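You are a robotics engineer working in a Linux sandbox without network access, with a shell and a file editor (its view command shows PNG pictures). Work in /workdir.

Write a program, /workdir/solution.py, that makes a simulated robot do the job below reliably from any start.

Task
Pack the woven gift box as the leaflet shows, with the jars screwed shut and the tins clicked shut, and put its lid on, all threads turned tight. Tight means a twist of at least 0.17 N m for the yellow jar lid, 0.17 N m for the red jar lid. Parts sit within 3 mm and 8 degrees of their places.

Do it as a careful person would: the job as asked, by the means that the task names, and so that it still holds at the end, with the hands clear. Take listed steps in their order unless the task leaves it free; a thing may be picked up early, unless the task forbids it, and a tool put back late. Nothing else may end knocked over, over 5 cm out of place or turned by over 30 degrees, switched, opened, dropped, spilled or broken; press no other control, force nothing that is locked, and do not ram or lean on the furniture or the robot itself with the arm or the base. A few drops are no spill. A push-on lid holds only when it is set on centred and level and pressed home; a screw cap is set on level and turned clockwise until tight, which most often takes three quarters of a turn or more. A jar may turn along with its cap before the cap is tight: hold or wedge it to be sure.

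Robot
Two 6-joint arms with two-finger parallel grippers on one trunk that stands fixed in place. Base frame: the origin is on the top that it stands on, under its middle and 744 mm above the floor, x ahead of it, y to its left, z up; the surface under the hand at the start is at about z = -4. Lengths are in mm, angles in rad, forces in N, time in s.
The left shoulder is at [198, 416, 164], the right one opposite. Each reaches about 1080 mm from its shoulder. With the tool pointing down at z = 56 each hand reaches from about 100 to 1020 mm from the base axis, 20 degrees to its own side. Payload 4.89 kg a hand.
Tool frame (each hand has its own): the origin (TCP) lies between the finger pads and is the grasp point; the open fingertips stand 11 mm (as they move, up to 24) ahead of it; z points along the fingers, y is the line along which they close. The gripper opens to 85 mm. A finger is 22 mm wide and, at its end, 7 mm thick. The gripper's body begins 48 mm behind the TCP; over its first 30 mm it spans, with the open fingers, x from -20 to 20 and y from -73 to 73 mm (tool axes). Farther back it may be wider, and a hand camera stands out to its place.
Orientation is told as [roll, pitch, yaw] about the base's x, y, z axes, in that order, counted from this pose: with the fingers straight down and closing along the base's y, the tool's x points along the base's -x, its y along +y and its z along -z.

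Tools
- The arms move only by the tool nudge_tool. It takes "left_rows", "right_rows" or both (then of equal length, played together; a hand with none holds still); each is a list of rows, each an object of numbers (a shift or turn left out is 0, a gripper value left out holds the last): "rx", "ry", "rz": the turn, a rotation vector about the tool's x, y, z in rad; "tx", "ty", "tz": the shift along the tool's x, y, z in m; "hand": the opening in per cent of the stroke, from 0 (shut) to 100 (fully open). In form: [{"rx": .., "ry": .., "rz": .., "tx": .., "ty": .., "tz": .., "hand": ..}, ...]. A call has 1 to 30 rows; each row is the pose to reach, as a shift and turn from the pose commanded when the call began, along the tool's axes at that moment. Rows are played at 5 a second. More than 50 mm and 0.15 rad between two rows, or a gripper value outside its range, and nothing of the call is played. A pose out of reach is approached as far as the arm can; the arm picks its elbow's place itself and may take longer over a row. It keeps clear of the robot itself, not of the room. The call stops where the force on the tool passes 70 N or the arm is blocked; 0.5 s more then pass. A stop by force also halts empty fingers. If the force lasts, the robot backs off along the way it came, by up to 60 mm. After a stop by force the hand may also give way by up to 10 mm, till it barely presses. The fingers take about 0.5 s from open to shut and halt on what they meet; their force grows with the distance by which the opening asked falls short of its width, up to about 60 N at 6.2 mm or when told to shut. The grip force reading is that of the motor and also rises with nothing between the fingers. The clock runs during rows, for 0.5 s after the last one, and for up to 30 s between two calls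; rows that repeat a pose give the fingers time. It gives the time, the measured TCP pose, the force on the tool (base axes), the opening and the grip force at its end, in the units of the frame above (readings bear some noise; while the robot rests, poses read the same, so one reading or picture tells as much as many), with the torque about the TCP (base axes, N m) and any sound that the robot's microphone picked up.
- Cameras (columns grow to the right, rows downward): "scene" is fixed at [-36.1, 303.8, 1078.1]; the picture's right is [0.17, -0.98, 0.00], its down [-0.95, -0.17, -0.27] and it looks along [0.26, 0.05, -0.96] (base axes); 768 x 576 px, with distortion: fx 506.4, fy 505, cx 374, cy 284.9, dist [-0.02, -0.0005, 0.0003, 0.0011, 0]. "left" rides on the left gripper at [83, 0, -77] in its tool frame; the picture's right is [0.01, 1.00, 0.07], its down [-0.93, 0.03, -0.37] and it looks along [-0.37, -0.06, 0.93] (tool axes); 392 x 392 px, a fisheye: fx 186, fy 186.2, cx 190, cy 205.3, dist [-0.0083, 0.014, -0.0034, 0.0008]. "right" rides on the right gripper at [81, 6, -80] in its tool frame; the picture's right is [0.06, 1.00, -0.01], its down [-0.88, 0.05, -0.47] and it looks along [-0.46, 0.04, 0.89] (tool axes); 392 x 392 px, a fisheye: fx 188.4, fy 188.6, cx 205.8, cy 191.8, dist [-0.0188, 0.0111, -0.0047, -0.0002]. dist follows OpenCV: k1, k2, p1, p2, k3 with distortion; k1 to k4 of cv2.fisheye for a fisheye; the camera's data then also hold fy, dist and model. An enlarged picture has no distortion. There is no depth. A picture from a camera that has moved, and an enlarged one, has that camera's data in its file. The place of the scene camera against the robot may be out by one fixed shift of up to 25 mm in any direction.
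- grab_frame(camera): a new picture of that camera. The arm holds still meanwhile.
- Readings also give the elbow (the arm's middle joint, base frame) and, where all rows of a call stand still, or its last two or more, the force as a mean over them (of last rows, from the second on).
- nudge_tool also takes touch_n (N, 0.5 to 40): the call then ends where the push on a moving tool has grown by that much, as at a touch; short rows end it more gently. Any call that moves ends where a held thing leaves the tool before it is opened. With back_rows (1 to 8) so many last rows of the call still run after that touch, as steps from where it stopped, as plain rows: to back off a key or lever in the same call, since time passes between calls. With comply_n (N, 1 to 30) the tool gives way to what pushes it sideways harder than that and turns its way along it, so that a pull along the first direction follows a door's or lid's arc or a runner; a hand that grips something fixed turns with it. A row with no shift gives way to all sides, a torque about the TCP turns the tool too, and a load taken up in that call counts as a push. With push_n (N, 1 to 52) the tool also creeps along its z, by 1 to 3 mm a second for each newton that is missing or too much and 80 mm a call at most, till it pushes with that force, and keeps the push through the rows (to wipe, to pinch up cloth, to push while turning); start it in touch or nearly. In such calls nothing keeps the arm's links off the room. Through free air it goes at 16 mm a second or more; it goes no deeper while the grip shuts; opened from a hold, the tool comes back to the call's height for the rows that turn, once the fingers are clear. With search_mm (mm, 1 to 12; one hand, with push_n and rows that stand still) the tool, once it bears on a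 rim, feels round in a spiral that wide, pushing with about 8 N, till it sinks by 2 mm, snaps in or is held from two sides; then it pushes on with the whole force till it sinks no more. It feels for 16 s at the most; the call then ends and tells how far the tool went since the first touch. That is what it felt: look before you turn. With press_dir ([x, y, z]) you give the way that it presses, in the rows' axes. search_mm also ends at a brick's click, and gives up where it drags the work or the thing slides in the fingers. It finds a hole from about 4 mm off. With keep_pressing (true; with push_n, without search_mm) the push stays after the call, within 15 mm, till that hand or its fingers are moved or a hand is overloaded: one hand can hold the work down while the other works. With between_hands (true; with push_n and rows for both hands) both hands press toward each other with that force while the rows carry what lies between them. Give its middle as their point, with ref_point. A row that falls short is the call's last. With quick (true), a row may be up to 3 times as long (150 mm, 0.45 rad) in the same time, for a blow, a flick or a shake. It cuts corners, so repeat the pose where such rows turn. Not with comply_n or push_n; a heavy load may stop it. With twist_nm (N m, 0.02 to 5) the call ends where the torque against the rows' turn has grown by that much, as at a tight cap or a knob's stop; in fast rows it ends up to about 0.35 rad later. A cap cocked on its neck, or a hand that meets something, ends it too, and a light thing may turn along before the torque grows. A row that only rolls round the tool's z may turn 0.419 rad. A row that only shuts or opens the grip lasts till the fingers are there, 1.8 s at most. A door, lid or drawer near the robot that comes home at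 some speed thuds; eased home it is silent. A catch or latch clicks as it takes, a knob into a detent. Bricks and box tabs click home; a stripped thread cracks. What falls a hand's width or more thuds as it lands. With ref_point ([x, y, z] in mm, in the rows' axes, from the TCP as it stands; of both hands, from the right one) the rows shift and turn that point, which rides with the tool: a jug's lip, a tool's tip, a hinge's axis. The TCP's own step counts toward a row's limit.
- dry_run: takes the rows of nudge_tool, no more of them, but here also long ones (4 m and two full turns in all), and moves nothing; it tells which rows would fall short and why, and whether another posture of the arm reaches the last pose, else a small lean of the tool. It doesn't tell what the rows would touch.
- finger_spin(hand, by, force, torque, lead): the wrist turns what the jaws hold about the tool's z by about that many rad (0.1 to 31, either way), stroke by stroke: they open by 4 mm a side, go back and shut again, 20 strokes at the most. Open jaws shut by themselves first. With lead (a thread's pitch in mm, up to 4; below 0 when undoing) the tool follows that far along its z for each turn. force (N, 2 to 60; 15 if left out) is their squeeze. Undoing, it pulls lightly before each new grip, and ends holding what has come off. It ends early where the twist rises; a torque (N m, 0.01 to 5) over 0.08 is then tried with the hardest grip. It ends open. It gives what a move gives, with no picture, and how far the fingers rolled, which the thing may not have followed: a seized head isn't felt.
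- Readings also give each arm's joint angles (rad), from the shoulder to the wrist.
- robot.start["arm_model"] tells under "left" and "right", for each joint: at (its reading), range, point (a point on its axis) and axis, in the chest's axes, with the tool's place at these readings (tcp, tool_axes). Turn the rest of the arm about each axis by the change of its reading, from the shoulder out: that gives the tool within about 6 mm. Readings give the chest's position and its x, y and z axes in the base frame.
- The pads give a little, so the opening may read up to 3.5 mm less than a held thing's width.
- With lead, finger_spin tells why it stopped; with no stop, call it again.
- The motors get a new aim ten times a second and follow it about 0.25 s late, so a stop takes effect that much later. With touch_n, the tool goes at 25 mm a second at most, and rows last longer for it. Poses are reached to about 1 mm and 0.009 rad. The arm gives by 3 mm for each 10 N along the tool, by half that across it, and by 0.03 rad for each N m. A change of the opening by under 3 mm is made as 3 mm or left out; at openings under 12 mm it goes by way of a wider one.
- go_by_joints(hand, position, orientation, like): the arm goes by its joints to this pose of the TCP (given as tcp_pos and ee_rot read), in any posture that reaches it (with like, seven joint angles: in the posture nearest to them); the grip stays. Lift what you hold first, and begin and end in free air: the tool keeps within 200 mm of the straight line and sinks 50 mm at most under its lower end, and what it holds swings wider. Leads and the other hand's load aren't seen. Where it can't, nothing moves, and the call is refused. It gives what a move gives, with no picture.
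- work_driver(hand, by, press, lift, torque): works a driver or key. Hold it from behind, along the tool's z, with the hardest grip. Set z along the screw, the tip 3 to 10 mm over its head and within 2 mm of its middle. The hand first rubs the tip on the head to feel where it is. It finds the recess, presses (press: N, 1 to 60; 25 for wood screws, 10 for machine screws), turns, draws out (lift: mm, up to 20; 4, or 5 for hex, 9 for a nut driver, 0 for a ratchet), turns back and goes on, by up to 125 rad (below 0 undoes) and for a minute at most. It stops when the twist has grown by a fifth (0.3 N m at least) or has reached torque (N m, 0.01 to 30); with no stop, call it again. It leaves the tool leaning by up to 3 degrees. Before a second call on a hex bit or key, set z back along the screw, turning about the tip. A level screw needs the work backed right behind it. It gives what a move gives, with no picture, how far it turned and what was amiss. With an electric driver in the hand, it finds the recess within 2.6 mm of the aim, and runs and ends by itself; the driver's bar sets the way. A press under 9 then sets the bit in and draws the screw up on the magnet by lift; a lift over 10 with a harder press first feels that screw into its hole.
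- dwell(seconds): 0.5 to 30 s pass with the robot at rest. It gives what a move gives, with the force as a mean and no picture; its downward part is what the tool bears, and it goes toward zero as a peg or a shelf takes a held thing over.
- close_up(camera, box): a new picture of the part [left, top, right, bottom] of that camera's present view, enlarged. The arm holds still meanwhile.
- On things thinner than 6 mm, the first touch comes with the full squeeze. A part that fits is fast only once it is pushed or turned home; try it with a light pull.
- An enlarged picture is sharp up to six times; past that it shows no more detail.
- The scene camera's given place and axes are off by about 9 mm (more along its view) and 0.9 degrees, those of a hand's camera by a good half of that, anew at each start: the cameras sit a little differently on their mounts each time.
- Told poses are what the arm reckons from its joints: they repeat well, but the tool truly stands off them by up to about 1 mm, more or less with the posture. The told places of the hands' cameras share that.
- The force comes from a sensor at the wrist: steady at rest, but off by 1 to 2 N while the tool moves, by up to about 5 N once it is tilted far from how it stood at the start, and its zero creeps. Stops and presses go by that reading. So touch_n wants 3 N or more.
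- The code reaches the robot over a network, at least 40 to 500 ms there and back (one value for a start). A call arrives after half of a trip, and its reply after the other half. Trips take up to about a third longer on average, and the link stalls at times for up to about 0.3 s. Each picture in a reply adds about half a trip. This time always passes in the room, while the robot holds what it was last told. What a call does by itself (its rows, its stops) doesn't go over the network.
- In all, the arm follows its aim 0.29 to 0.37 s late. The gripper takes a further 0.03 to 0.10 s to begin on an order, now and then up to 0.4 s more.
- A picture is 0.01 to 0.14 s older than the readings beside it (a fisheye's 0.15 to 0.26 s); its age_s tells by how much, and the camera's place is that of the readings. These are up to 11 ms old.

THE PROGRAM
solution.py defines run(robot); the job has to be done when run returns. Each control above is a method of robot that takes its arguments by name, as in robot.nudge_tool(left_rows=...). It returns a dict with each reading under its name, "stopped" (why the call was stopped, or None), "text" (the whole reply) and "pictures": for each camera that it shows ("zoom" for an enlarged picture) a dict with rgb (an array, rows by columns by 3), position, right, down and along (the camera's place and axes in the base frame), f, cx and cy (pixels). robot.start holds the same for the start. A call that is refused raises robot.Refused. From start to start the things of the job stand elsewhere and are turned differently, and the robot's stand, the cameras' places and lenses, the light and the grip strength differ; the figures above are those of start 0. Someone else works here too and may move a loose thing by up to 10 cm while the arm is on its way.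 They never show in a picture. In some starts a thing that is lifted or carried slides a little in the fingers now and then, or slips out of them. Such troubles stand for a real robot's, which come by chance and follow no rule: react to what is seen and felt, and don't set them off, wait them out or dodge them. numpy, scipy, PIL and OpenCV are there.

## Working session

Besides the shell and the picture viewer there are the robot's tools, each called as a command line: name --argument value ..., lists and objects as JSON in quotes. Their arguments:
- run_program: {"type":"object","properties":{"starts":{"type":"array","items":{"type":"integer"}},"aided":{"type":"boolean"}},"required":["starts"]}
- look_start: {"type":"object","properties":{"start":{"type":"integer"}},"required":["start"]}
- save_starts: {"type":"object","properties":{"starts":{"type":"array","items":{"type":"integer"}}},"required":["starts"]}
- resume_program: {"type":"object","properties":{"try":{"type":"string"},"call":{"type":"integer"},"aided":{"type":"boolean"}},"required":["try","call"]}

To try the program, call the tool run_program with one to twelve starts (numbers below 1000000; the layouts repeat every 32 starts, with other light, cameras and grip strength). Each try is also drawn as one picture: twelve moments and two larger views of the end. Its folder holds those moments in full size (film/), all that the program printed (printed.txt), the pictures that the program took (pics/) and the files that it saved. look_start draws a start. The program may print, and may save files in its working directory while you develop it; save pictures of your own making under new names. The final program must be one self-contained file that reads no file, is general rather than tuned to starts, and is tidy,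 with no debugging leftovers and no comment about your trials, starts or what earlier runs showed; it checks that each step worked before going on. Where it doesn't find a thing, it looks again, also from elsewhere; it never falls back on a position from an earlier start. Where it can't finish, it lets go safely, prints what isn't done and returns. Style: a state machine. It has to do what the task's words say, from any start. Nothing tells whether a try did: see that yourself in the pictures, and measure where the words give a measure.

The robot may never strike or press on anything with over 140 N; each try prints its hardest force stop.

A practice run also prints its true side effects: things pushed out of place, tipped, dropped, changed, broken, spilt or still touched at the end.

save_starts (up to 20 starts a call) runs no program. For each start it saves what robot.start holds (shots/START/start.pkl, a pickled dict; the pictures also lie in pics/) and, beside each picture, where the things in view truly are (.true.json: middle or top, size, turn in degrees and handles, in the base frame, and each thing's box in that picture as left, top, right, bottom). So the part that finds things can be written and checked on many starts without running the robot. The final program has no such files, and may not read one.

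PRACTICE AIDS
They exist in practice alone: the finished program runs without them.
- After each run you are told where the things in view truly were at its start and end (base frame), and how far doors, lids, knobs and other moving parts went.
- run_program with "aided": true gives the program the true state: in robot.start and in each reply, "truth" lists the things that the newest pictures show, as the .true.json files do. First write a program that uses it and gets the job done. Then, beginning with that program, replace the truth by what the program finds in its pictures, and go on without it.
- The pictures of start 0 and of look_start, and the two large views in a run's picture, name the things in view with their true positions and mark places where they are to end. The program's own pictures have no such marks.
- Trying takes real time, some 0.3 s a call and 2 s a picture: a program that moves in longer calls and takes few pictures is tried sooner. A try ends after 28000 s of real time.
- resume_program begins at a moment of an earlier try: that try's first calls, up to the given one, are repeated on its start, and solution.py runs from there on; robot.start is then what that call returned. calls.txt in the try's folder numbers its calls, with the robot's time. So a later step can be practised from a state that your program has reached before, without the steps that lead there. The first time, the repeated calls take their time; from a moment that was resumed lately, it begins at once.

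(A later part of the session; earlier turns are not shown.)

```bash
cd /workdir && cat dev/src/85_hold.py dev/src/90_packer.py
```

```text
# ---------------------------------------------------------------- working with a held thing

SEATED = 2.5                  # a thing that touches down within this of its height is home
CAP_SINKS = 4.0               # a centred cap goes at least this far over its neck before it touches
TIGHT, TIGHT_ENOUGH = 0.26, 0.2       # twists in N m


class Hold:
    """A thing in a hand, how it sits there, and what the hand can do with it."""

    def __init__(self, bench, grasp, thing):
        self.bench, self.rig, self.grasp, self.arm, self.thing = bench, bench.rig, grasp, grasp.arm, thing
        self.origin = thing.pose
        planned = grasp.tool(thing).inverse() @ thing.pose
        self.grip = Pose(self.arm.pose.to_local(thing.pose.pos) * [1, 0, 1], planned.rot)
        self.arm.load = placed_balls(thing.shape.balls() * thing.scale, *self.grip)
        self.misses = 0
        bench.held = thing

    @property
    def pose(self):
        return self.arm.pose @ self.grip

    @property
    def firm(self):
        """Whether the opening is that of the thing."""
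        return max(self.thing.width - 4, 1.0) < self.arm.opening < self.thing.width + 1.8

    def tool_for(self, pose):
        return pose @ self.grip.inverse()

    def height_over(self, pose):
        return self.pose.pos[2] - pose.pos[2]

    def look(self):
        self.thing.pose = self.pose
        return self.bench.photo(self.arm, self.thing, 10)

    def check_grip(self):
        if not self.firm:
            raise Slipped("the fingers have closed on nothing")
        self.look()

    def raise_to(self, z):
        """Lifts the thing's foot to this height, gently at first."""
        start = self.arm.aim
        rise = z - (start @ self.grip).pos[2]
        if rise > 0:
            self.rig.move(self.arm, start.shifted(rise * UP), step=15)

    def hover(self, target, z):
        """Brings the thing over its target, with its foot at this height, and sees how it sits."""
        self.bench.go(self.arm, self.tool_for(target.at_height(z)), rest=3,
                      then=[self.tool_for(target)])
        self.check_grip()

    def lower(self, target, force=4.0, step=3.0):
        """Goes down until the thing touches; returns how far over the target that is."""
        self.rig.move(self.arm, self.tool_for(target).at_height(self.arm.aim.pos[2]))
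        if not self.rig.feel(self.arm, self.tool_for(target.shifted(-7 * UP)), force, step):
            raise Setback(f"there is nothing under the {self.thing.name}")
        return self.height_over(target)

    def press(self, *forces):
        """Pushes the thing down with these forces in turn, and eases off."""
        self.rig.bear(self.arm, self.arm.pose, forces + (forces[-1] / 2, 2, 2))

    def slot_in(self, target):
        """Dips one corner of a divider into the box, leads it to the wall, and levels it."""
        axes = self.tool_for(target).rot
        tilt = 4.2 / self.thing.shape.half[0]
        leeway = 1.5 * self.misses

        def pose(along, up, angle):
            place = target.pos + along * axes[:, 0] + (up + (RIM - FLOOR) * self.thing.scale) * UP
            return self.tool_for(Pose(place, turn(-angle * axes[:, 1]) @ target.rot))

        self.rig.move(self.arm, pose(-2 - leeway, 10, tilt))
        if self.rig.feel(self.arm, pose(-2 - leeway, 0, tilt), 4, 2):
            raise Setback("the divider's corner met the box")
        self.rig.move(self.arm, pose(1.2 + leeway, 0, tilt), step=2)
        if self.rig.feel(self.arm, pose(0.4 + leeway, -7, 0), 4, 1.5):
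            raise Setback("the divider's end met the box")
        return self.lower(target.shifted((0.4 + leeway) * axes[:, 0]), 6)

    def set_on_neck(self, target):
        """Sets a cap over its neck; where it lands on the rim, tries a little to each side."""
        on_rim = self.thing.host.summit[2] - target.pos[2]
        for shift in [np.zeros(3)] + [1.3 * heading(angle) for angle in np.arange(5) * 0.8 * np.pi]:
            if self.lower(target.shifted(shift), step=1.5) < on_rim - CAP_SINKS:
                return
            self.rig.move(self.arm, self.arm.aim.shifted(3 * UP))
        raise Setback(f"the {self.thing.name} does not go over its neck")

    def click(self):
        """Presses a push-on lid until it snaps."""
        for forces in ((15, 30, 42), (20, 40, 52, 52)):
            self.press(*forces)
            if self.rig.heard("snap") or self.rig.heard("click"):
                return
        raise Setback(f"the {self.thing.name} did not click")

    def wrist_room(self, tool, way):
        """How far the hand can turn from this pose: 1 counter-clockwise, -1 clockwise."""
        angles = np.arange(0, 6.3, 0.1)
        poses = [tool.turned(way * angle) for angle in angles]
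        free = self.rig.gaps(self.arm, poses, load=NO_LOAD, ignore=self.bench.contents() + [self.bench.box]) > 8
        return angles[max(np.argmin(free) - 1, 0)]

    def regrip(self):
        """Lets go of a cap, turns the wrist back and takes hold again."""
        rig, arm, width = self.rig, self.arm, self.thing.width
        start = arm.aim
        angles = self.wrist_room(start, 1) * eased(self.wrist_room(start, 1) / 0.14)
        rig.grip(arm, width + RELEASE_GAP)
        rig.move(arm, start.shifted(18 * UP), step=8)
        rig.arrive(arm, [start.shifted(18 * UP).turned(angle) for angle in angles], opening=width + 9)
        if rig.feel(arm, start.turned(angles[-1]), 6):
            raise Slipped("the fingers met something round the cap")
        rig.grip(arm, width - self.thing.shape.squeeze)
        if not self.firm:
            raise Slipped("the fingers missed the cap")

    def twist(self, forces, limit, angle, pace):
        """Turns a cap clockwise while bearing on it, until the twist reaches limit.

        Returns the greatest twist that was felt, and what is left of the angle.
        """
        rig, arm, felt = self.rig, self.arm, 0.0
        while angle > 0.1:
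            if self.wrist_room(arm.aim, -1) < 0.8:
                self.regrip()
            line, room = arm.pose, min(self.wrist_room(arm.aim, -1), angle)
            if room < 0.1:
                raise Setback("the wrist has no room to turn the cap")
            rig.bear(arm, line, forces)
            for part in np.array_split(np.full(int(room / pace) + 1, room / (int(room / pace) + 1)),
                                       int(room / pace) // 26 + 1):
                rows = [arm.aim @ Pose.upright([0, 0, 0], turned) for turned in np.cumsum(part)]
                stopped = rig.follow(arm, rows, rest=2, push_n=forces[-1], twist_nm=limit)
                if stopped and "torque" in stopped:
                    return limit, angle
                if stopped:
                    raise Setback(f"the turn was stopped ({stopped})")
                felt, angle, line = max(felt, arm.torque[2]), angle - part.sum(), line.turned(-part.sum())
            rig.bear(arm, line, (forces[-1] / 2, 2, 2))
        return felt, 0.0

    def screw(self):
        """Runs a cap down, then wedges the jar against the box's floor and turns the cap tight."""
        left = self.twist((16, 16), 0.09, 9.0, 0.14)[1]
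        for _ in range(2):
            felt, left = self.twist((18, 36, 52, 52), TIGHT, left + 1.6, 0.06)
            if felt >= TIGHT_ENOUGH:
                return
        raise Setback(f"the {self.thing.host.name} turns along at {felt:.2f} N m")

    def let_go(self):
        """Opens only a little, so that the thing stays put, and draws the fingers off it."""
        self.thing.pose = self.pose
        self.bench.held, self.arm.load = None, NO_LOAD
        self.rig.grip(self.arm, max(self.arm.opening, self.thing.width, 9) + RELEASE_GAP)
        self.rig.move(self.arm, self.arm.aim.ahead(-self.grasp.depth - 25), step=8)


def take(bench, grasp, thing):
    """Looks at a thing from above and from the side, and closes the fingers on it."""
    rig, arm = bench.rig, grasp.arm
    distance = 140 + 0.8 * thing.shape.half[0]
    bench.view(arm, thing.summit, at_height(thing.summit, max(thing.summit[2] + distance, bench.table + 215)),
               grasp.tool(thing).yaw, opening=thing.width + grasp.gap)
    pictures = [bench.photo(arm, thing)]
    bench.measure(pictures, thing)
    bench.go(arm, grasp.before(thing), rest=3, then=[grasp.tool(thing)])
    bench.measure(pictures + [bench.photo(arm, thing)], thing, doubt=4)
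    rig.move(arm, grasp.tool(thing).ahead(-grasp.depth - 6), step=10)
    if rig.feel(arm, grasp.tool(thing), 6, 4):
        raise Setback(f"the fingers met something at the {thing.name}")
    rig.grip(arm, max(thing.width - thing.shape.squeeze, 0))
    return Hold(bench, grasp, thing)


# ---------------------------------------------------------------- the job

def plan_steps(things, cells):
    """Gives each part its place, and lists the parts in the leaflet's order."""
    steps = []

    def add(name, host, position, yaw=0.0):
        things[name].host, things[name].seat = things[host], Pose.upright(position, yaw)
        steps.append(things[name])

    add("long divider", "box", FLOOR * UP)
    add("first short divider", "box", [-CELL[0] / 2, 0, FLOOR], np.pi / 2)
    add("second short divider", "box", [CELL[0] / 2, 0, FLOOR], np.pi / 2)
    vessels = {"yellow": "yellow jar", "red": "red jar", "green": "green tin", "blue": "blue tin"}
    for colour, name in vessels.items():
        add(name, "box", at_height(CELL * cells[colour], FLOOR))
    for colour, name in vessels.items():
        add(colour + " lid", name, (SHUT_JAR.height - JAR_LID.height) * UP)
    for colour in ("purple", "white"):
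        add(colour + " carton", "box", at_height(CELL * cells[colour], FLOOR))
    add("woven lid", "box", LEDGE * UP)
    return steps


class State(Enum):
    SURVEY = auto()
    CHOOSE = auto()
    SEARCH = auto()
    CALIBRATE = auto()
    READ_LEAFLET = auto()
    GRASP = auto()
    CARRY = auto()
    SET_DOWN = auto()
    SLOT_IN = auto()
    SCREW = auto()
    CLICK = auto()
    PUT_ASIDE = auto()
    CHECK = auto()
    RECOVER = auto()
    FINISH = auto()
    END = auto()


CENTRED, CENTRED_ENOUGH, ALIGNED = 1.7, 2.5, np.radians(4)
MOST_SETBACKS = 14            # for each thing


class Packer:
    """The state machine. Each state is a method of its name that returns the next state."""

    def __init__(self, robot):
        self.rig = Rig(robot)
        self.bench = Bench(self.rig)
        self.arm = self.rig.arms[0]
        self.steps = []
        self.thing = self.grasp_plan = self.hold = self.target = self.sought = self.setback = None
        self.aside = self.reviewed = False
        self.unchecked = []
        self.setbacks, self.searches, self.corrections = Counter(), Counter(), Counter()

    def run(self):
        state = State.SURVEY
        while state is not State.END:
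            try:
                state = getattr(self, state.name.lower())()
            except Setback as setback:
                print(f"{state.name}: {setback}")
                self.setback = setback
                self.setbacks[self.thing] += 1
                state = State.RECOVER if self.setbacks[self.thing] <= MOST_SETBACKS else State.FINISH

    def survey(self):
        bench = self.bench
        for arm in self.rig.arms:
            self.rig.unfold(arm)
        pictures = bench.survey(20.0 * (self.setbacks[None] % 3))
        for thing in bench.things.values():
            if thing not in bench.dividers:
                bench.find(pictures, thing)
        return State.CHOOSE

    def choose(self):
        """Decides from what is known what has to be done next."""
        bench = self.bench
        if not bench.ground:
            return State.SURVEY
        for thing in (bench.box, bench.leaflet):
            if not thing.pose:
                return self.seek(thing)
        if not bench.calibrated:
            self.arm = min(self.rig.arms, key=lambda arm: abs(arm.polar(Pose.down(bench.box.pose.pos, 0))[1] - 500))
            return State.CALIBRATE
        if not self.steps:
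            return State.READ_LEAFLET
        if self.hold:
            return State.PUT_ASIDE if self.aside else State.CARRY
        if self.unchecked:
            return State.CHECK
        self.thing = next((thing for thing in self.steps if not thing.packed), None)
        if not self.thing:
            return State.FINISH
        if not self.thing.pose:
            return self.seek(self.thing)
        if self.thing.shape is WOVEN_LID and not self.reviewed:
            self.reviewed = True
            self.unchecked = [thing for thing in bench.contents() if thing not in bench.dividers]
            return State.CHECK
        self.grasp_plan, self.aside = choose_grasp(bench, self.thing, self.arm)
        self.arm = self.grasp_plan.arm
        return State.GRASP if self.aside or self.arm in bench.calibrated else State.CALIBRATE

    def seek(self, thing):
        self.sought = thing
        return State.SEARCH

    def search(self):
        thing = self.sought
        self.searches[thing] += 1
        if not self.bench.search(self.arm, thing, self.searches[thing] - 1):
            raise Missing(thing)
        if thing.host and not thing.near_place:
            thing.packed = False
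            self.unchecked = [other for other in self.unchecked if other is not thing]
            self.aside = True
        return State.CHOOSE

    def calibrate(self):
        self.bench.sweep(self.arm)
        return State.CHOOSE

    def read_leaflet(self):
        """The box is packed as the leaflet shows it to someone who faces both."""
        box, leaflet = self.bench.box, self.bench.leaflet
        self.arm = sorted(self.rig.arms, key=lambda arm: norm(arm.base - leaflet.pose.pos))[self.setbacks[None] % 2]
        cells = self.bench.read_leaflet(self.arm)
        if box.pose.rot[:, 0] @ leaflet.pose.rot[:, 0] < 0:
            box.pose = box.pose.turned(np.pi)
        self.steps = plan_steps(self.bench.things, cells)
        self.arm = self.bench.calibrated[0]
        return State.CHOOSE

    def grasp(self):
        thing = self.thing
        self.hold = take(self.bench, self.grasp_plan, thing)
        self.hold.check_grip()
        self.searches.clear()
        if thing.host is self.bench.box and thing.near_place and self.bench.measured_by is self.arm:
            if thing not in self.bench.dividers and abs(thing.misplacement()[1]) < SEATED:
                turns = [thing.place.turned(angle) for angle in thing.shape.turns()]
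                self.target = min(turns, key=lambda pose: abs(wrap(pose.bearing - thing.pose.bearing)))
                self.hold.raise_to(self.target.pos[2] + 3)
                return State.SET_DOWN
        return State.CHOOSE

    def clearance(self):
        """The height at which a thing's foot passes over the box and what is in it."""
        return max(thing.summit[2] for thing in self.bench.contents() + [self.bench.box]) + 16

    def carry(self):
        bench, hold, thing = self.bench, self.hold, self.thing
        hold.raise_to(self.clearance())
        tool = hold.tool_for(easiest_turn(bench, hold.grasp, thing, thing.place)[1])
        if thing.shape is JAR_LID:
            tool = tool.turned(hold.wrist_room(tool, 1))
        lens = hold.grip.pos[2] - bench.cameras[self.arm].mount.pos[2]
        height = max(self.clearance() + lens + 10, thing.host.summit[2] + 110 + thing.host.shape.half[0])
        bench.inspect(self.arm, [thing.host], tool.yaw, height, 60.0 * (thing.shape is WOVEN_LID))
        spin = (tool @ hold.grip).bearing - thing.place.bearing
        self.target = thing.place.turned(spin - (thing.shape.period and wrap(spin, thing.shape.period)))
        hold.hover(self.target, self.clearance())
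        return {JAR_LID: State.SCREW, TIN_LID: State.CLICK, LONG_DIVIDER: State.SLOT_IN,
                SHORT_DIVIDER: State.SLOT_IN}.get(thing.shape, State.SET_DOWN)

    def settle(self, height, entry):
        """Presses home what has entered its seat, and lets go of it."""
        if height < entry:
            self.hold.press(12)
        if SEATED < self.hold.height_over(self.target) < entry:
            self.hold.press(15, 30)
        if self.hold.height_over(self.target) > SEATED:
            raise Setback(f"the {self.thing.name} stopped {height:.0f} mm short of its place")
        return self.release(self.thing)

    def slot_in(self):
        return self.settle(self.hold.slot_in(self.target), 18)

    def set_down(self):
        height = self.hold.lower(self.target)
        if self.thing.shape is WOVEN_LID:
            return self.settle(height, 11)
        if height > 8:
            raise Setback(f"the {self.thing.name} stopped {height:.0f} mm short of its place")
        return self.release(self.thing)

    def screw(self):
        self.hold.set_on_neck(self.target)
        self.hold.screw()
        return self.shut(SHUT_JAR)

    def click(self):
        self.rig.sounds.clear()
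        self.hold.set_on_neck(self.target)
        self.hold.click()
        return self.shut(SHUT_TIN)

    def shut(self, shape):
        """From now on a lid and its vessel are one thing."""
        lid, vessel = self.thing, self.thing.host
        vessel.pose = vessel.pose._replace(pos=at_height(self.hold.pose.pos, vessel.pose.pos[2]))
        vessel.shape, vessel.tint, lid.packed = shape, lid.tint, True
        return self.release(vessel)

    def release(self, thing):
        self.unchecked = [thing]
        self.reviewed &= thing.shape is WOVEN_LID
        self.let_go()
        return State.CHECK

    def let_go(self):
        hold, self.hold = self.hold, None
        if hold:
            hold.let_go()

    def put_aside(self):
        """Sets the held thing on the table, to be taken anew; a divider goes back where it stood."""
        hold, thing = self.hold, self.thing
        hold.raise_to(self.clearance())
        target = hold.origin if thing.shape in DIVIDERS else resting_place(self.bench, hold.grasp, thing)
        hold.hover(target, target.pos[2] + 30)
        if hold.lower(target) > 6:
            raise Setback(f"the {thing.name} met something over the table")
        self.let_go()
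        return State.CHOOSE

    def check(self):
        """Looks whether what was set down stands in its place."""
        bench, things = self.bench, self.unchecked
        covered = things[0].shape is WOVEN_LID
        bench.inspect(self.arm, things if covered else [bench.box] + things, self.arm.pose.yaw,
                      bench.table + (320 if covered else 260))
        for thing in things:
            sideways, upward, yaw = thing.misplacement()
            limit = CENTRED if self.corrections[thing] < 2 and thing.shape.half[0] < 30 else CENTRED_ENOUGH
            thing.packed = sideways < limit + 3 * covered and abs(upward) < SEATED and yaw < ALIGNED
            self.corrections[thing] += not thing.packed
        self.unchecked = []
        return State.CHOOSE if max(self.corrections.values()) < 8 else State.FINISH

    def recover(self):
        """Gets the hand out of trouble after a setback."""
        rig, arm, hold, setback = self.rig, self.arm, self.hold, self.setback
        if hold and (isinstance(setback, Slipped) or not hold.firm):
            self.let_go()
            self.thing.pose = hold.origin._replace(pos=at_height(self.thing.pose.pos, hold.origin.pos[2]))
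        elif hold:
            hold.misses += not isinstance(setback, Missing)
            self.aside |= hold.misses > 2
            hold.raise_to(self.clearance())
        elif arm.pose.pos[2] < self.bench.table + 125:
            rig.move(arm, arm.aim.ahead(-40), step=10)
        if isinstance(setback, Missing):
            if setback.thing.pose:
                setback.thing.refuted.append(setback.thing.pose.pos)
            return self.seek(setback.thing)
        return State.CHOOSE

    def finish(self):
        """Lets go of whatever is still held, takes the hands clear and tells what is not done."""
        actions = [self.put_aside, self.set_down_here] + [partial(self.bench.park, arm) for arm in (
            self.arm, self.rig.other(self.arm))]
        for action in actions[0 if self.hold else 2:]:
            try:
                action()
            except Setback as setback:
                print(f"FINISH: {setback}")
        left = [thing.name for thing in self.steps if not thing.packed] if self.steps else ["everything"]
        print("Not done: " + ", ".join(left) + "." if left else "The box is packed and its lid is on.")
        return State.END

    def set_down_here(self):
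        if self.hold:
            self.rig.feel(self.arm, self.hold.tool_for(self.hold.pose.at_height(self.bench.table - 3)), 4)
            self.let_go()


def run(robot):
    Packer(robot).run()
```

```bash
cd /workdir && cat dev/exp/h.py dev/lib.py dev/build.sh
```

```text
import sys,pickle,time,os,traceback
np.set_printoptions(linewidth=200,suppress=True,precision=1,floatmode='fixed')
META=[]; MEAS=[]; LAST={'tag':'','clock':0,'truth':[]}; TRUTH={}; NC=[0]
TN={'box':'woven gift box','yellow jar':'yellow turmeric jar','red jar':'red ginger jar','green tin':'green fingerroot tin','blue tin':'blue galangal tin','yellow lid':'yellow jar lid','red lid':'red jar lid','green lid':'green tin lid','blue lid':'blue tin lid','purple carton':'purple tea carton','white carton':'white tea carton','first short divider':'short divider','second short divider':'short divider'}
def note_truth(T):
    LAST['truth']=T; shorts=[t for t in T if t['name']=='short divider']
    for t in T:
        if t['name']!='short divider':
            o=TRUTH.get(t['name']); h=LAST.get('packer') and LAST['packer'].thing
            if o and 'centre' in t and t['name']!='leaflet' and t['name']!='rhizome' and norm(np.subtract(o['centre'],t['centre']))>6 and t['name'] not in LAST.get('touched',()): print('  MOVED',t['name'],o['centre'],t['centre'],t.get('tilt'))
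            TRUTH[t['name']]=t
    if len(shorts)==2: TRUTH['short divider 1'],TRUTH['short divider 2']=shorts
def true_of(thing):
    L=[t for t in LAST['truth'] if t['name']==TN.get(thing.name,thing.name) and 'centre' in t]
    return min(L,key=lambda t:norm(t['centre']-thing.pose.pos)) if L else None
_call=Rig.call
def call(self,control,**a):
    r=_call(self,control,**a); NC[0]+=1
    if 'truth' in r and r.get('pictures'): note_truth(r['truth'])
    LAST['r']=r; LAST['clock']=r.get('clock') or LAST.get('clock')
    if r.get('stopped') or 'push_n' in a or 'heard' in r:
        arm=self.arms['right_rows' in a]
        print('    #',NC[0],' '.join('%s=%s'%(k,v) for k,v in a.items() if 'rows' not in k),(r.get('stopped') or '').split(';')[0].replace('the force on the tool changed by as much as was asked','touch').replace('stopped in ',''),r.get('heard',''),arm.pose.pos,'yaw %.2f'%arm.pose.yaw,'lean',(arm.pose.rot[:2,2]*1000).astype(int),'F',arm.force.round().astype(int),'T',arm.torque[2],'w',arm.opening)
    return r
Rig.call=call
_picture=Camera.picture
def picture(self,data,of_load=False):
    p=_picture(self,data,of_load); arm=self.arm; p.index=len(META)
    META.append(dict({k:v for k,v in data.items() if k!='rgb'},balls=p.robot_balls.astype('f4'),tag=LAST['tag'],hand=arm.side,tcp=tuple(arm.pose),opening=arm.opening,truth=LAST.get('truth'),fix=tuple(self.correction),call=NC[0])); return p
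Camera.picture=picture
SHAPES={v:k for k,v in list(globals().items()) if isinstance(v,Shape)}
_fit=fit_edges
def fit_edges(*a,**k):
    LAST['fit']=f=_fit(*a,**k); return f
def record(kind,pictures,thing,**k):
    MEAS.append(dict(kind=kind,pics=[p.index for p in pictures],name=thing.name,shape=SHAPES[thing.shape],prior=tuple(thing.pose),scale=thing.scale,truth=true_of(thing),tag=LAST['tag'],**k))
def err(thing,pose):
    t=true_of(thing)
    if not t: return ''
    return 'err %s %s'%(pose.to_base(UP*thing.shape.height*thing.scale/2*(72/75 if thing.shape in(SHUT_JAR,SHUT_TIN) else 1))-t['centre'],'TILT %d'%t['tilt'] if t['tilt']>1 else '')
_measure=Bench.measure
def measure(self,pictures,thing,*a,**k):
    record('measure',pictures,thing,screens=[(tuple(b.pose),b.half,b.round) for b in self.screens(thing)]); old=thing.pose
    try: return _measure(self,pictures,thing,*a,**k)
    finally: f=LAST['fit']; print('   m%d'%(len(MEAS)-1),thing.name,f.pose.pos,'d',f.pose.pos-old.pos,'sup %.2f %.2f'%(f.support,f.weakest),err(thing,f.pose))
Bench.measure=measure
_photo=Bench.photo
def photo(self,arm,thing,*a):
    p=_photo(self,arm,thing,*a)
    if thing is self.held:
        record('held',[p],thing); t=true_of(thing)
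        if t: print('   h%d'%(len(MEAS)-1),'in hand true-assumed',(t['centre']-thing.points(UP*thing.shape.height/2))@arm.pose.rot,'tilt',t['tilt'],'w %.1f/%.1f'%(arm.opening,thing.width),arm.squeeze)
    return p
Bench.photo=photo
_find=Bench.candidates
def candidates(self,pictures,thing,*a):
    r=_find(self,pictures,thing,*a); print('   find',thing.name,[round(float(c[0]),2) for c in r[:3]],*((r[0][1].pose.pos,err(r[0][1],r[0][1].pose)) if r else ())); return r
Bench.candidates=candidates
def wrap_state(name):
    f=getattr(Packer,name)
    def g(self):
        LAST['packer']=self; LAST['tag']=name; things=list(self.unchecked)
        if self.hold: LAST['touched']=[TN.get(self.thing.name,self.thing.name)]
        if name!='choose': print(name.upper(),self.thing and self.thing.name,self.arm.side,'#',NC[0],'t',LAST['clock'],*(tuple(np.round(self.grasp_plan[1:],1).tolist()),self.aside) if name=='grasp' else ())
        r=f(self)
        if name=='check': print('   =>',[(t.name,np.round(t.misplacement(),2).tolist(),bool(t.packed)) for t in things])
        if name=='read_leaflet': print('   =>',[(t.name,np.sign(t.seat.pos[:2]).astype(int).tolist()) for t in self.steps if t.shape in(JAR,TIN,CARTON)])
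        if name=='calibrate': b=self.bench; t=TRUTH.get('woven gift box'); print('   => scale %.3f table %.1f sup %.2f %.2f'%(b.box.scale,b.table,LAST['fit'].support,LAST['fit'].weakest),t and (round(t['size'][0]/188.2,3),t['foot_top_z']),err(b.box,b.box.pose))
        return r
    setattr(Packer,name,g)
for _s in State:
    if _s is not State.END: wrap_state(_s.name.lower())
_run=globals().get('run')
def run(robot):
    sys.stdout=open('log.txt','w',buffering=1); t0=time.time(); note_truth(robot.start.get('truth',[]))
    try: globals().get('main',_run)(robot)
    except Exception: traceback.print_exc(file=sys.stdout)
    finally: pickle.dump((META,TRUTH),open('meta.pkl','wb')); pickle.dump(MEAS,open('meas.pkl','wb')); print('real',round(time.time()-t0),'cpu',round(time.process_time()),'clock',LAST['clock'])
import glob,pickle,sys,json,time
sys.path.insert(0,'/workdir/dev')
for _f in sorted(glob.glob('/workdir/dev/src/*.py')): exec(compile(open(_f).read(),_f,'exec'))
np.set_printoptions(linewidth=200,suppress=True,precision=2)
class NS:
    def __init__(s,**k): s.__dict__.update(k)
def load(d):
    P,T=pickle.load(open(d+'/pics.pkl','rb'))
    cams={h:NS(correction=Pose(np.zeros(3),np.eye(3)),arm=NS(side=h)) for h in('left','right')}
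    out=[]
    for p in P:
        q=Picture(p,cams[p['hand']],p['balls']); q.d=p; q.tag=p['tag']; q.hand=p['hand']; out.append(q)
    return out,T,cams
def sheet(ims,cols,name='/workdir/v/a.png',w=None,labels=None):
    o=[]
    for i,im in enumerate(ims):
        im=np.clip(im,0,255).astype('uint8')
        if im.ndim==2: im=np.dstack([im]*3)
        if w: im=cv2.resize(im,(w,int(w*im.shape[0]/im.shape[1])),interpolation=cv2.INTER_AREA if w<im.shape[1] else cv2.INTER_CUBIC)
        im=np.ascontiguousarray(im[:,:,::-1])
        if labels: cv2.putText(im,str(labels[i]),(3,12),0,.42,(0,255,255),1)
        o.append(im)
    H=max(i.shape[0] for i in o);W=max(i.shape[1] for i in o)
    o=[np.pad(i,((0,H-i.shape[0]),(0,W-i.shape[1]),(0,0))) for i in o]
    while len(o)%cols: o.append(o[0]*0)
    cv2.imwrite(name,np.vstack([np.hstack(o[i:i+cols]) for i in range(0,len(o),cols)]))
def corr(c): return np.r_[c.correction.pos,turn_vector(c.correction.rot)*1000]
def draw(p,placed,im=None,k=1,col=(0,255,0)):
    im=cv2.resize(p.rgb,None,fx=k,fy=k,interpolation=cv2.INTER_CUBIC) if im is None else im
    for uv in (p.project(placed.points)+.5)*k-.5: cv2.circle(im,tuple(np.round(np.clip(uv,-99,9999)*16).astype(int).tolist()),12,col,-1,cv2.LINE_AA,4)
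    return im
def tpose(t): return Pose(at_height(t['centre'],t['foot_top_z'][0]),turn(UP*np.radians(t['yaw'])))
def tscale(T):
    d={t['name']:t for t in T}; return (d['woven gift box']['size'][0]+d['woven lid']['size'][0]+d['long divider']['size'][0])/(188.2+189.2+166)
def rundir(s):
    return sorted(d for d in glob.glob(f'/workdir/runs/*_start{s}') if glob.glob(d+'/meta.pkl'))[-1] if isinstance(s,int) else s
def load2(d,tags=None):
    d=rundir(d); M,T=pickle.load(open(d+'/meta.pkl','rb'))
    F=sorted((f for f in glob.glob(d+'/pics/*.png') if not f.split('/')[-1].startswith('000_')),key=lambda f:int(f.split('/')[-1].split('_')[0]))
    assert len(F)==len(M),(len(F),len(M))
    cams={h:NS(correction=Pose(np.zeros(3),np.eye(3)),arm=NS(side=h)) for h in('left','right')}
    out=[]
    for i,(f,p) in enumerate(zip(F,M)):
        cams[p['hand']].correction=Pose(*p['fix'])
        if tags and not p['tag'].startswith(tags): continue
        q=Picture(dict(p,rgb=cv2.imread(f)[:,:,::-1].copy()),cams[p['hand']],p['balls']); q.d=p; q.tag=p['tag']; q.hand=p['hand']; q.index=i; out.append(q)
    return out,T,cams
TN={'box':'woven gift box','yellow jar':'yellow turmeric jar','red jar':'red ginger jar','green tin':'green fingerroot tin','blue tin':'blue galangal tin','yellow lid':'yellow jar lid','red lid':'red jar lid','green lid':'green tin lid','blue lid':'blue tin lid','purple carton':'purple tea carton','white carton':'white tea carton','divider holder':'short divider 1'}
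#!/bin/bash
# build.sh [extra files...] -> solution.py
cd /workdir; cat dev/src/*.py "$@" > solution.py; python3 -m py_compile solution.py && wc -l solution.py
```

```bash
cd /workdir && dev/build.sh dev/exp/h.py
```

```text
2124 solution.py
```

run_program --starts '[21,3]' --aided true

```text
start 21: the program ran to its end; ended at 531 s after 287 calls; force stops 0; side effects: none; picture: runs/018_start21/film.png
truly, at the start (base frame, mm): woven gift box middle [271.0, 20.0, 18.0], turned -90.0 degrees; woven lid middle [377.0, -248.0, 37.0], turned -97.0 degrees; long divider middle [449.0, 5.0, 19.0], turned 93.0 degrees; short divider middle [376.0, 1.0, 19.0], turned 93.0 degrees; short divider middle [413.0, 3.0, 19.0], turned 93.0 degrees; yellow turmeric jar middle [188.0, 256.0, 30.0], turned -124.0 degrees; red ginger jar middle [273.0, 211.0, 30.0], turned -102.0 degrees; green fingerroot tin middle [112.0, -5.0, 30.0], turned -86.0 degrees; blue galangal tin middle [115.0, 90.0, 30.0], turned -57.0 degrees; white tea carton middle [251.0, -124.0, 32.0], turned -53.0 degrees; purple tea carton middle [377.0, 233.0, 32.0], turned 91.0 degrees; yellow jar lid middle [198.0, 411.0, 0.0], turned -79.0 degrees; red jar lid middle [128.0, -83.0, 0.0], turned -21.0 degrees; green tin lid middle [429.0, 384.0, 0.0], turned 46.0 degrees; blue tin lid middle [277.0, 365.0, 0.0], turned 71.0 degrees; leaflet middle [581.0, 17.0, 126.0], turned -88.0 degrees
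truly, at the end (base frame, mm): woven gift box middle [271.0, 19.0, 18.0], turned -90.0 degrees; woven lid middle [377.0, -248.0, 37.0], turned -97.0 degrees; long divider middle [271.0, 19.0, 19.0], turned 90.0 degrees; short divider middle [271.0, 50.0, 19.0], turned -180.0 degrees; short divider middle [271.0, -11.0, 19.0], turned -180.0 degrees; yellow turmeric jar middle [240.0, 80.0, 35.0], turned -139.0 degrees; red ginger jar middle [242.0, -42.0, 35.0], turned -131.0 degrees; green fingerroot tin middle [302.0, 80.0, 35.0], turned -85.0 degrees; blue galangal tin middle [302.0, -42.0, 35.0], turned -86.0 degrees; white tea carton middle [251.0, -124.0, 32.0], turned -53.0 degrees; purple tea carton middle [377.0, 233.0, 32.0], turned 91.0 degrees; yellow jar lid middle [198.0, 411.0, 0.0], turned -79.0 degrees; red jar lid middle [128.0, -83.0, 0.0], turned -21.0 degrees; green tin lid middle [429.0, 384.0, 0.0], turned 46.0 degrees; blue tin lid middle [277.0, 365.0, 0.0], turned 71.0 degrees; hopper middle [419.0, -500.0, 14.0], turned -75.0 degrees
truly, parts that move: yellow key slides from 0 (shut) to 2 (open) mm: -0 at the start, -0 to -0 on the way, -0 at the end

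start 3: the program ran to its end; ended at 428 s after 215 calls; force stops 0; side effects: none; picture: runs/018_start3/film.png
truly, at the start (base frame, mm): woven gift box middle [301.0, 50.0, 23.0], turned -80.0 degrees; woven lid middle [362.0, -205.0, 40.0], turned 95.0 degrees; long divider middle [453.0, 98.0, 24.0], turned 99.0 degrees; short divider middle [389.0, 88.0, 24.0], turned 99.0 degrees; short divider middle [421.0, 93.0, 24.0], turned 99.0 degrees; yellow turmeric jar middle [97.0, -105.0, 34.0], turned 165.0 degrees; red ginger jar middle [276.0, 248.0, 34.0], turned 115.0 degrees; green fingerroot tin middle [157.0, -217.0, 34.0], turned 38.0 degrees; blue galangal tin middle [85.0, 216.0, 34.0], turned 46.0 degrees; white tea carton middle [346.0, 271.0, 35.0], turned -87.0 degrees; purple tea carton middle [346.0, 387.0, 35.0], turned -127.0 degrees; yellow jar lid middle [173.0, 23.0, 6.0], turned 23.0 degrees; red jar lid middle [162.0, -112.0, 6.0], turned -31.0 degrees; green tin lid middle [285.0, 372.0, 6.0], turned 160.0 degrees; blue tin lid middle [165.0, 237.0, 6.0], turned 38.0 degrees; leaflet middle [606.0, 106.0, 141.0], turned -84.0 degrees
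truly, at the end (base frame, mm): woven gift box middle [299.0, 52.0, 23.0], turned -80.0 degrees; woven lid middle [362.0, -205.0, 40.0], turned 95.0 degrees; long divider middle [452.0, 98.0, 24.0], turned 99.0 degrees; short divider middle [388.0, 88.0, 24.0], turned 99.0 degrees; short divider middle [420.0, 93.0, 24.0], turned 99.0 degrees; yellow turmeric jar middle [97.0, -105.0, 34.0], turned 165.0 degrees; red ginger jar middle [276.0, 248.0, 34.0], turned 115.0 degrees; green fingerroot tin middle [157.0, -217.0, 34.0], turned 38.0 degrees; blue galangal tin middle [85.0, 216.0, 34.0], turned 46.0 degrees; white tea carton middle [346.0, 271.0, 35.0], turned -87.0 degrees; purple tea carton middle [346.0, 387.0, 35.0], turned -127.0 degrees; yellow jar lid middle [173.0, 23.0, 6.0], turned 23.0 degrees; red jar lid middle [162.0, -112.0, 6.0], turned -31.0 degrees; green tin lid middle [285.0, 372.0, 6.0], turned 160.0 degrees; blue tin lid middle [165.0, 237.0, 6.0], turned 38.0 degrees; hopper middle [512.0, -518.0, 21.0], turned -70.0 degrees
truly, parts that move: yellow key slides from 0 (shut) to 2 (open) mm: -0 at the start, -0 to -0 on the way, -0 at the end
```

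```bash
cd /workdir && cat runs/018_start21/log.txt | cut -c1-190
```

```text
SURVEY None left # 2 t 0
   find woven lid [0.89, 0.57] [ 376.9 -247.3  -12.0] err [-0.1  0.7 -3.4] 
   find box [0.81, 0.17, 0.12] [270.4  19.8  -8.3] err [-0.6 -0.2  0.2] 
   find leaflet [0.73, 0.15] [508.4 -86.4  -8.0] 
   find yellow jar [0.38] [188.0 256.3 -10.6] err [-0.0  0.3 -2.0] 
   find red jar [0.74] [273.2 211.1 -12.5] err [ 0.2  0.1 -3.8] 
   find green tin [0.41] [112.0  -4.2  -9.2] err [-0.0  0.8 -1.2] 
   find blue tin [0.28] [115.1  91.5  -6.5] err [0.1 1.5 1.0] 
   find yellow lid [0.55, 0.14, 0.14] [197.7 411.2  -8.6] err [-0.3  0.2 -0.8] 
   find red lid [0.87] [128.2 -82.8  -7.7] err [0.2 0.2 0.0] 
   find green lid [0.76] [429.3 384.5  -8.9] err [ 0.3  0.5 -1.1] 
   find blue lid [0.88] [276.4 364.9  -8.8] err [-0.6 -0.1 -0.9] 
   find purple carton [0.87] [376.7 232.7 -10.3] err [-0.3 -0.3 -2.2] 
   find white carton [0.86, 0.28, 0.21] [ 250.9 -123.9   -9.2] err [-0.1  0.1 -0.7] 
   find divider holder [0.62, 0.15] [410.3   3.0  -9.0] 
CALIBRATE None right # 42 t 97.5
   => scale 1.071 table -7.7 sup 0.94 0.77 (1.073, [-8.0, 45.0]) err [-0.6 -0.2  1.1] 
READ_LEAFLET None right # 70 t 142.8
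   => [('yellow jar', [-1, -1]), ('red jar', [1, -1]), ('green tin', [-1, 1]), ('blue tin', [1, 1]), ('purple carton', [0, 1]), ('white carton', [0, -1])]
SEARCH long divider right # 73 t 151.0
   find long divider [0.49, 0.41, 0.26] [449.1   5.7  -4.1] err [ 0.1  0.7 -0.6] 
   find first short divider [0.5, 0.5, 0.5] [376.1   1.3  -1.4] err [0.1 0.3 2.0] 
   find second short divider [0.5, 0.48, 0.13] [412.4   3.4  -1.5] err [-0.6  0.4  2.0] 
GRASP long divider right # 79 t 158.6 (3.1, 0.0, 0.0, 16.0, 18.0) False
   m0 long divider [448.7   5.8  -4.1] d [-0.4  0.0  0.0] sup 0.80 0.81 err [-0.3  0.8 -0.6] 
   m1 long divider [448.7   5.7  -4.1] d [ 0.1 -0.1 -0.1] sup 0.60 0.40 err [-0.3  0.7 -0.6] 
   h2 in hand true-assumed [ 0.8 -0.2 -0.6] tilt 0 w 3.2/3.2 72.7
CARRY long divider right # 87 t 175.7
   m3 box [270.4  20.0  -7.3] d [-0.0  0.2  0.4] sup 0.99 0.98 err [-0.6  0.0  1.4] 
   h4 in hand true-assumed [ 0.7 -0.3 -1.1] tilt 0 w 3.2/3.2 72.7
SLOT_IN long divider right # 94 t 185.8
    # 100 touch_n=6 row 18 (right hand): touch  [270.6  19.5  48.8] yaw 1.57 lean [1 4] F [0 1 1] T 0.0 w 3.2
    # 101 push_n=12   [271.1  19.9  48.4] yaw 1.57 lean [0 0] F [-1 -1 10] T 0.04 w 3.2
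    # 102 push_n=6.0   [270.0  19.4  48.4] yaw 1.57 lean [1 5] F [1 1 6] T -0.02 w 3.2
    # 103 push_n=2   [270.5  19.0  48.4] yaw 1.57 lean [0 6] F [0 0 2] T 0.02 w 3.2
    # 104 push_n=2   [270.4  19.3  48.6] yaw 1.57 lean [0 2] F [0 0 2] T 0.02 w 3.2
CHECK long divider right # 106 t 210.6
   m5 box [270.0  19.5  -7.5] d [-0.4 -0.5 -0.2] sup 0.99 0.99 err [-1.0  0.5  1.3] 
   m6 long divider [269.9  21.0  -2.4] d [-0.1  1.8  1.9] sup 0.84 0.83 err [-1.1  1.9  1.1] 
   => [('long divider', [1.46, 0.85, 0.0], True)]
GRASP first short divider right # 112 t 215.6 (0.0, 0.0, 24.0, 16.0, 18.0) False
   m7 first short divider [376.0   0.6  -1.4] d [-0.1 -0.8  0.0] sup 0.98 0.98 err [ 0.0 -0.4  2.0] 
   m8 first short divider [376.1   0.7  -1.9] d [ 0.1  0.2 -0.5] sup 0.99 0.98 err [ 0.1 -0.3  1.5] 
   h9 in hand true-assumed [0.1 0.5 1.5] tilt 0 w 3.2/3.2 72.9
CARRY first short divider right # 120 t 231.4
   m10 box [270.5  19.3  -7.3] d [ 0.5 -0.2  0.2] sup 0.99 0.99 err [-0.5  0.3  1.5] 
   h11 in hand true-assumed [-0.3 -0.1  0.8] tilt 0 w 3.2/3.2 72.1
SLOT_IN first short divider right # 127 t 242.9
    # 133 touch_n=6 row 18 (right hand): touch  [293.9  50.2  51.3] yaw 0.00 lean [0 0] F [1 0 2] T 0.04 w 3.2
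    # 134 push_n=12   [294.2  50.2  51.2] yaw 0.00 lean [2 3] F [-2  0 10] T 0.03 w 3.2
    # 135 push_n=6.0   [294.0  50.4  51.2] yaw 0.00 lean [ 4 -4] F [1 1 6] T 0.04 w 3.2
    # 136 push_n=2   [293.9  49.8  51.5] yaw 0.00 lean [-6 -2] F [0 0 2] T 0.02 w 3.2
    # 137 push_n=2   [293.7  49.8  51.2] yaw 0.00 lean [3 2] F [0 0 2] T 0.02 w 3.2
CHECK first short divider right # 139 t 268.5
   m12 box [270.2  19.4  -7.5] d [-0.3  0.1 -0.3] sup 0.99 0.99 err [-0.8  0.4  1.2] 
   m13 first short divider [269.6  50.2  -2.8] d [-0.1  0.3 -0.6] sup 0.94 0.89 err [-0.5  0.2  0.7] 
   => [('first short divider', [0.62, 0.42, 0.0], True)]
GRASP second short divider right # 145 t 273.5 (3.1, 0.0, 24.0, 16.0, 18.0) False
   m14 second short divider [412.2   3.4  -1.5] d [-0.2 -0.0  0.0] sup 0.98 0.98 err [-0.8  0.4  2.0] 
   m15 second short divider [412.2   3.4  -1.8] d [ 0.1 -0.0 -0.3] sup 0.86 0.73 err [-0.8  0.4  1.7] 
   h16 in hand true-assumed [0.4 0.2 1.7] tilt 0 w 3.2/3.2 72.3
CARRY second short divider right # 153 t 286.8
   m17 box [270.2  19.2  -7.4] d [ 0.0 -0.2  0.1] sup 0.99 0.99 err [-0.8  0.2  1.3] 
   h18 in hand true-assumed [0.8 0.4 0.7] tilt 0 w 3.2/3.2 72.5
SLOT_IN second short divider right # 160 t 298.3
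    # 166 touch_n=6 row 18 (right hand): touch  [247.0 -11.5  51.0] yaw -3.14 lean [1 2] F [0 0 2] T 0.01 w 3.2
    # 167 push_n=12   [247.0 -11.3  51.0] yaw -3.14 lean [1 2] F [-2 -2 11] T 0.0 w 3.2
    # 168 push_n=6.0   [247.1 -11.3  51.0] yaw -3.14 lean [1 0] F [-1 -1  6] T 0.0 w 3.2
    # 169 push_n=2   [247.5 -12.1  51.1] yaw -3.14 lean [1 2] F [0 1 2] T 0.06 w 3.2
    # 170 push_n=2   [246.1 -11.3  50.8] yaw -3.14 lean [1 2] F [0 0 2] T 0.03 w 3.2
CHECK second short divider right # 172 t 323.6
   m19 box [270.6  19.0  -7.5] d [ 0.4 -0.1 -0.1] sup 0.95 0.93 err [-0.4  0.0  1.2] 
   m20 second short divider [270.2 -11.4  -2.4] d [-0.4 -0.1 -0.0] sup 0.99 0.98 err [-0.9 -0.4  1.1] 
   => [('second short divider', [0.66, 0.84, 0.0], True)]
GRASP yellow jar right # 178 t 328.6 (2.1, 0.0, 0.0, 12.0, 18.0) False
   m21 yellow jar [187.7 256.2  -7.7] d [-0.2 -0.0  0.0] sup 0.51 0.53 err [-0.3  0.2  0.9] 
   m22 yellow jar [187.5 256.9  -8.5] d [-0.3  0.7 -0.8] sup 0.71 0.63 err [-0.5  0.9  0.0] 
   h23 in hand true-assumed [-1.0 -0.4  0.0] tilt 0 w 36.4/37.1 34.6
CARRY yellow jar right # 189 t 354.2
   m24 box [271.0  19.2  -7.8] d [ 0.3  0.2 -0.2] sup 0.97 0.95 err [-0.0  0.2  1.0] 
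   h25 in hand true-assumed [-0.2 -0.2 -0.7] tilt 0 w 36.4/37.1 34.3
SET_DOWN yellow jar right # 196 t 365.8
    # 198 touch_n=4.0 row 26 (right hand): touch  [239.8  81.0  85.3] yaw -1.30 lean [-1  0] F [0 0 1] T 0.02 w 36.4
CHECK yellow jar right # 200 t 376.5
   m26 box [270.9  19.1  -7.6] d [-0.1 -0.1  0.2] sup 0.98 0.97 err [-0.1  0.1  1.2] 
   m27 yellow jar [239.5  79.4  -2.8] d [-0.2 -1.1 -0.0] sup 0.84 0.80 err [-0.4 -0.6  0.7] 
   => [('yellow jar', [0.87, 0.46, 0.0], True)]
GRASP red jar right # 206 t 381.5 (2.1, 0.0, 0.0, 12.0, 18.0) False
   m28 red jar [273.1 211.0  -7.7] d [-0.2 -0.1  0.0] sup 0.98 0.98 err [ 0.1 -0.0  0.9] 
   m29 red jar [273.0 211.1  -9.2] d [-0.1  0.1 -1.5] sup 0.83 0.72 err [-0.0  0.1 -0.7] 
   h30 in hand true-assumed [ 0.0  0.4 -0.7] tilt 0 w 36.8/37.1 35.2
CARRY red jar right # 214 t 393.3
   m31 box [271.1  19.0  -7.7] d [ 0.2 -0.1 -0.1] sup 0.97 0.95 err [ 0.1 -0.0  1.1] 
   h32 in hand true-assumed [ 0.2  0.0 -1.0] tilt 0 w 36.8/37.1 34.9
SET_DOWN red jar right # 221 t 404.2
    # 224 touch_n=4.0 row 6 (right hand): touch  [241.2 -41.9  84.3] yaw -1.57 lean [0 0] F [0 1 1] T 0.02 w 36.8
CHECK red jar right # 226 t 417.9
   m33 box [271.0  19.0  -7.5] d [-0.1  0.0  0.2] sup 0.99 0.98 err [-0.0  0.0  1.2] 
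   m34 red jar [241.2 -41.5  -3.3] d [0.2 0.1 0.3] sup 0.96 0.92 err [-0.8  0.5  0.2] 
   => [('red jar', [0.8, -0.08, 0.0], True)]
GRASP green tin right # 232 t 422.6 (0.0, 0.0, 0.0, 12.0, 18.0) False
   m35 green tin [111.7  -4.0  -7.7] d [-0.3  0.2  0.0] sup 0.72 0.72 err [-0.3  1.0  0.9] 
   m36 green tin [111.6  -4.2  -9.1] d [-0.0 -0.2 -1.4] sup 0.76 0.51 err [-0.4  0.8 -0.5] 
   h37 in hand true-assumed [ 0.3 -0.2 -0.5] tilt 0 w 39.6/40.7 22.7
CARRY green tin right # 240 t 440.7
   m38 box [270.6  19.1  -7.4] d [-0.4  0.1  0.1] sup 0.98 0.97 err [-0.4  0.1  1.4] 
   h39 in hand true-assumed [ 1.2 -0.2 -0.3] tilt 0 w 39.6/40.7 22.7
SET_DOWN green tin right # 247 t 451.2
    # 250 touch_n=4.0 row 6 (right hand): touch  [301.0  80.4  84.0] yaw -3.13 lean [4 0] F [0 0 1] T -0.01 w 39.6
CHECK green tin right # 252 t 464.8
   m40 box [270.7  19.0  -7.5] d [ 0.1 -0.2 -0.1] sup 0.99 0.98 err [-0.3 -0.0  1.3] 
   m41 green tin [301.6  80.3  -3.2] d [-0.1  0.0  0.5] sup 0.78 0.67 err [-0.6  0.3  0.3] 
   => [('green tin', [0.81, -0.01, 0.0], True)]
GRASP blue tin right # 258 t 469.8 (0.5, 0.0, 0.0, 12.0, 18.0) False
   m42 blue tin [114.0  90.7  -7.7] d [-1.1 -0.9  0.0] sup 0.60 0.61 err [-1.0  0.7  0.9] 
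   m43 blue tin [114.0  90.4  -8.4] d [ 0.0 -0.3 -0.7] sup 0.71 0.71 err [-1.0  0.4  0.2] 
   h44 in hand true-assumed [ 0.3 -0.0  0.2] tilt 0 w 39.6/40.7 27.8
CARRY blue tin right # 266 t 483.2
   m45 box [270.7  19.1  -7.6] d [-0.0  0.1 -0.0] sup 0.99 0.98 err [-0.3  0.1  1.2] 
   h46 in hand true-assumed [ 0.4  0.4 -0.1] tilt 1 w 39.6/40.7 27.5
SET_DOWN blue tin right # 273 t 493.8
    # 276 touch_n=4.0 row 5 (right hand): touch  [301.5 -41.5  84.3] yaw -3.13 lean [-2  1] F [0 0 1] T 0.01 w 39.6
CHECK blue tin right # 278 t 507.2
   m47 box [270.8  19.3  -7.4] d [0.1 0.2 0.1] sup 0.99 0.98 err [-0.2  0.3  1.3] 
   m48 blue tin [300.9 -41.7  -3.1] d [-0.1 -0.5 -0.1] sup 0.71 0.66 err [-1.0  0.2  0.5] 
   => [('blue tin', [0.7, 0.05, 0.0], True)]
GRASP yellow lid right # 284 t 512.2 (5.5, 0.0, 0.0, 10.0, 18.0) False
GRASP: the right arm has no free way to [275.0 406.0 127.0]
RECOVER yellow lid right # 284 t 512.2
GRASP yellow lid right # 284 t 512.2 (5.5, 0.0, 0.0, 10.0, 18.0) False
GRASP: the right arm has no free way to [275.0 406.0 127.0]
RECOVER yellow lid right # 284 t 512.2
GRASP yellow lid right # 284 t 512.2 (5.5, 0.0, 0.0, 10.0, 18.0) False
GRASP: the right arm has no free way to [275.0 406.0 127.0]
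RECOVER yellow lid right # 284 t 512.2
GRASP yellow lid right # 284 t 512.2 (5.5, 0.0, 0.0, 10.0, 18.0) False
GRASP: the right arm has no free way to [275.0 406.0 127.0]
RECOVER yellow lid right # 284 t 512.2
GRASP yellow lid right # 284 t 512.2 (5.5, 0.0, 0.0, 10.0, 18.0) False
GRASP: the right arm has no free way to [275.0 406.0 127.0]
RECOVER yellow lid right # 284 t 512.2
GRASP yellow lid right # 284 t 512.2 (5.5, 0.0, 0.0, 10.0, 18.0) False
GRASP: the right arm has no free way to [275.0 406.0 127.0]
RECOVER yellow lid right # 284 t 512.2
GRASP yellow lid right # 284 t 512.2 (5.5, 0.0, 0.0, 10.0, 18.0) False
GRASP: the right arm has no free way to [275.0 406.0 127.0]
RECOVER yellow lid right # 284 t 512.2
GRASP yellow lid right # 284 t 512.2 (5.5, 0.0, 0.0, 10.0, 18.0) False
GRASP: the right arm has no free way to [275.0 406.0 127.0]
RECOVER yellow lid right # 284 t 512.2
GRASP yellow lid right # 284 t 512.2 (5.5, 0.0, 0.0, 10.0, 18.0) False
GRASP: the right arm has no free way to [275.0 406.0 127.0]
RECOVER yellow lid right # 284 t 512.2
GRASP yellow lid right # 284 t 512.2 (5.5, 0.0, 0.0, 10.0, 18.0) False
GRASP: the right arm has no free way to [275.0 406.0 127.0]
RECOVER yellow lid right # 284 t 512.2
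GRASP yellow lid right # 284 t 512.2 (5.5, 0.0, 0.0, 10.0, 18.0) False
GRASP: the right arm has no free way to [275.0 406.0 127.0]
RECOVER yellow lid right # 284 t 512.2
GRASP yellow lid right # 284 t 512.2 (5.5, 0.0, 0.0, 10.0, 18.0) False
GRASP: the right arm has no free way to [275.0 406.0 127.0]
RECOVER yellow lid right # 284 t 512.2
GRASP yellow lid right # 284 t 512.2 (5.5, 0.0, 0.0, 10.0, 18.0) False
GRASP: the right arm has no free way to [275.0 406.0 127.0]
RECOVER yellow lid right # 284 t 512.2
GRASP yellow lid right # 284 t 512.2 (5.5, 0.0, 0.0, 10.0, 18.0) False
GRASP: the right arm has no free way to [275.0 406.0 127.0]
RECOVER yellow lid right # 284 t 512.2
GRASP yellow lid right # 284 t 512.2 (5.5, 0.0, 0.0, 10.0, 18.0) False
GRASP: the right arm has no free way to [275.0 406.0 127.0]
FINISH yellow lid right # 284 t 512.2
Not done: yellow lid, red lid, green lid, blue lid, purple carton, white carton, woven lid.
real 586 cpu 38 clock 531.4
```

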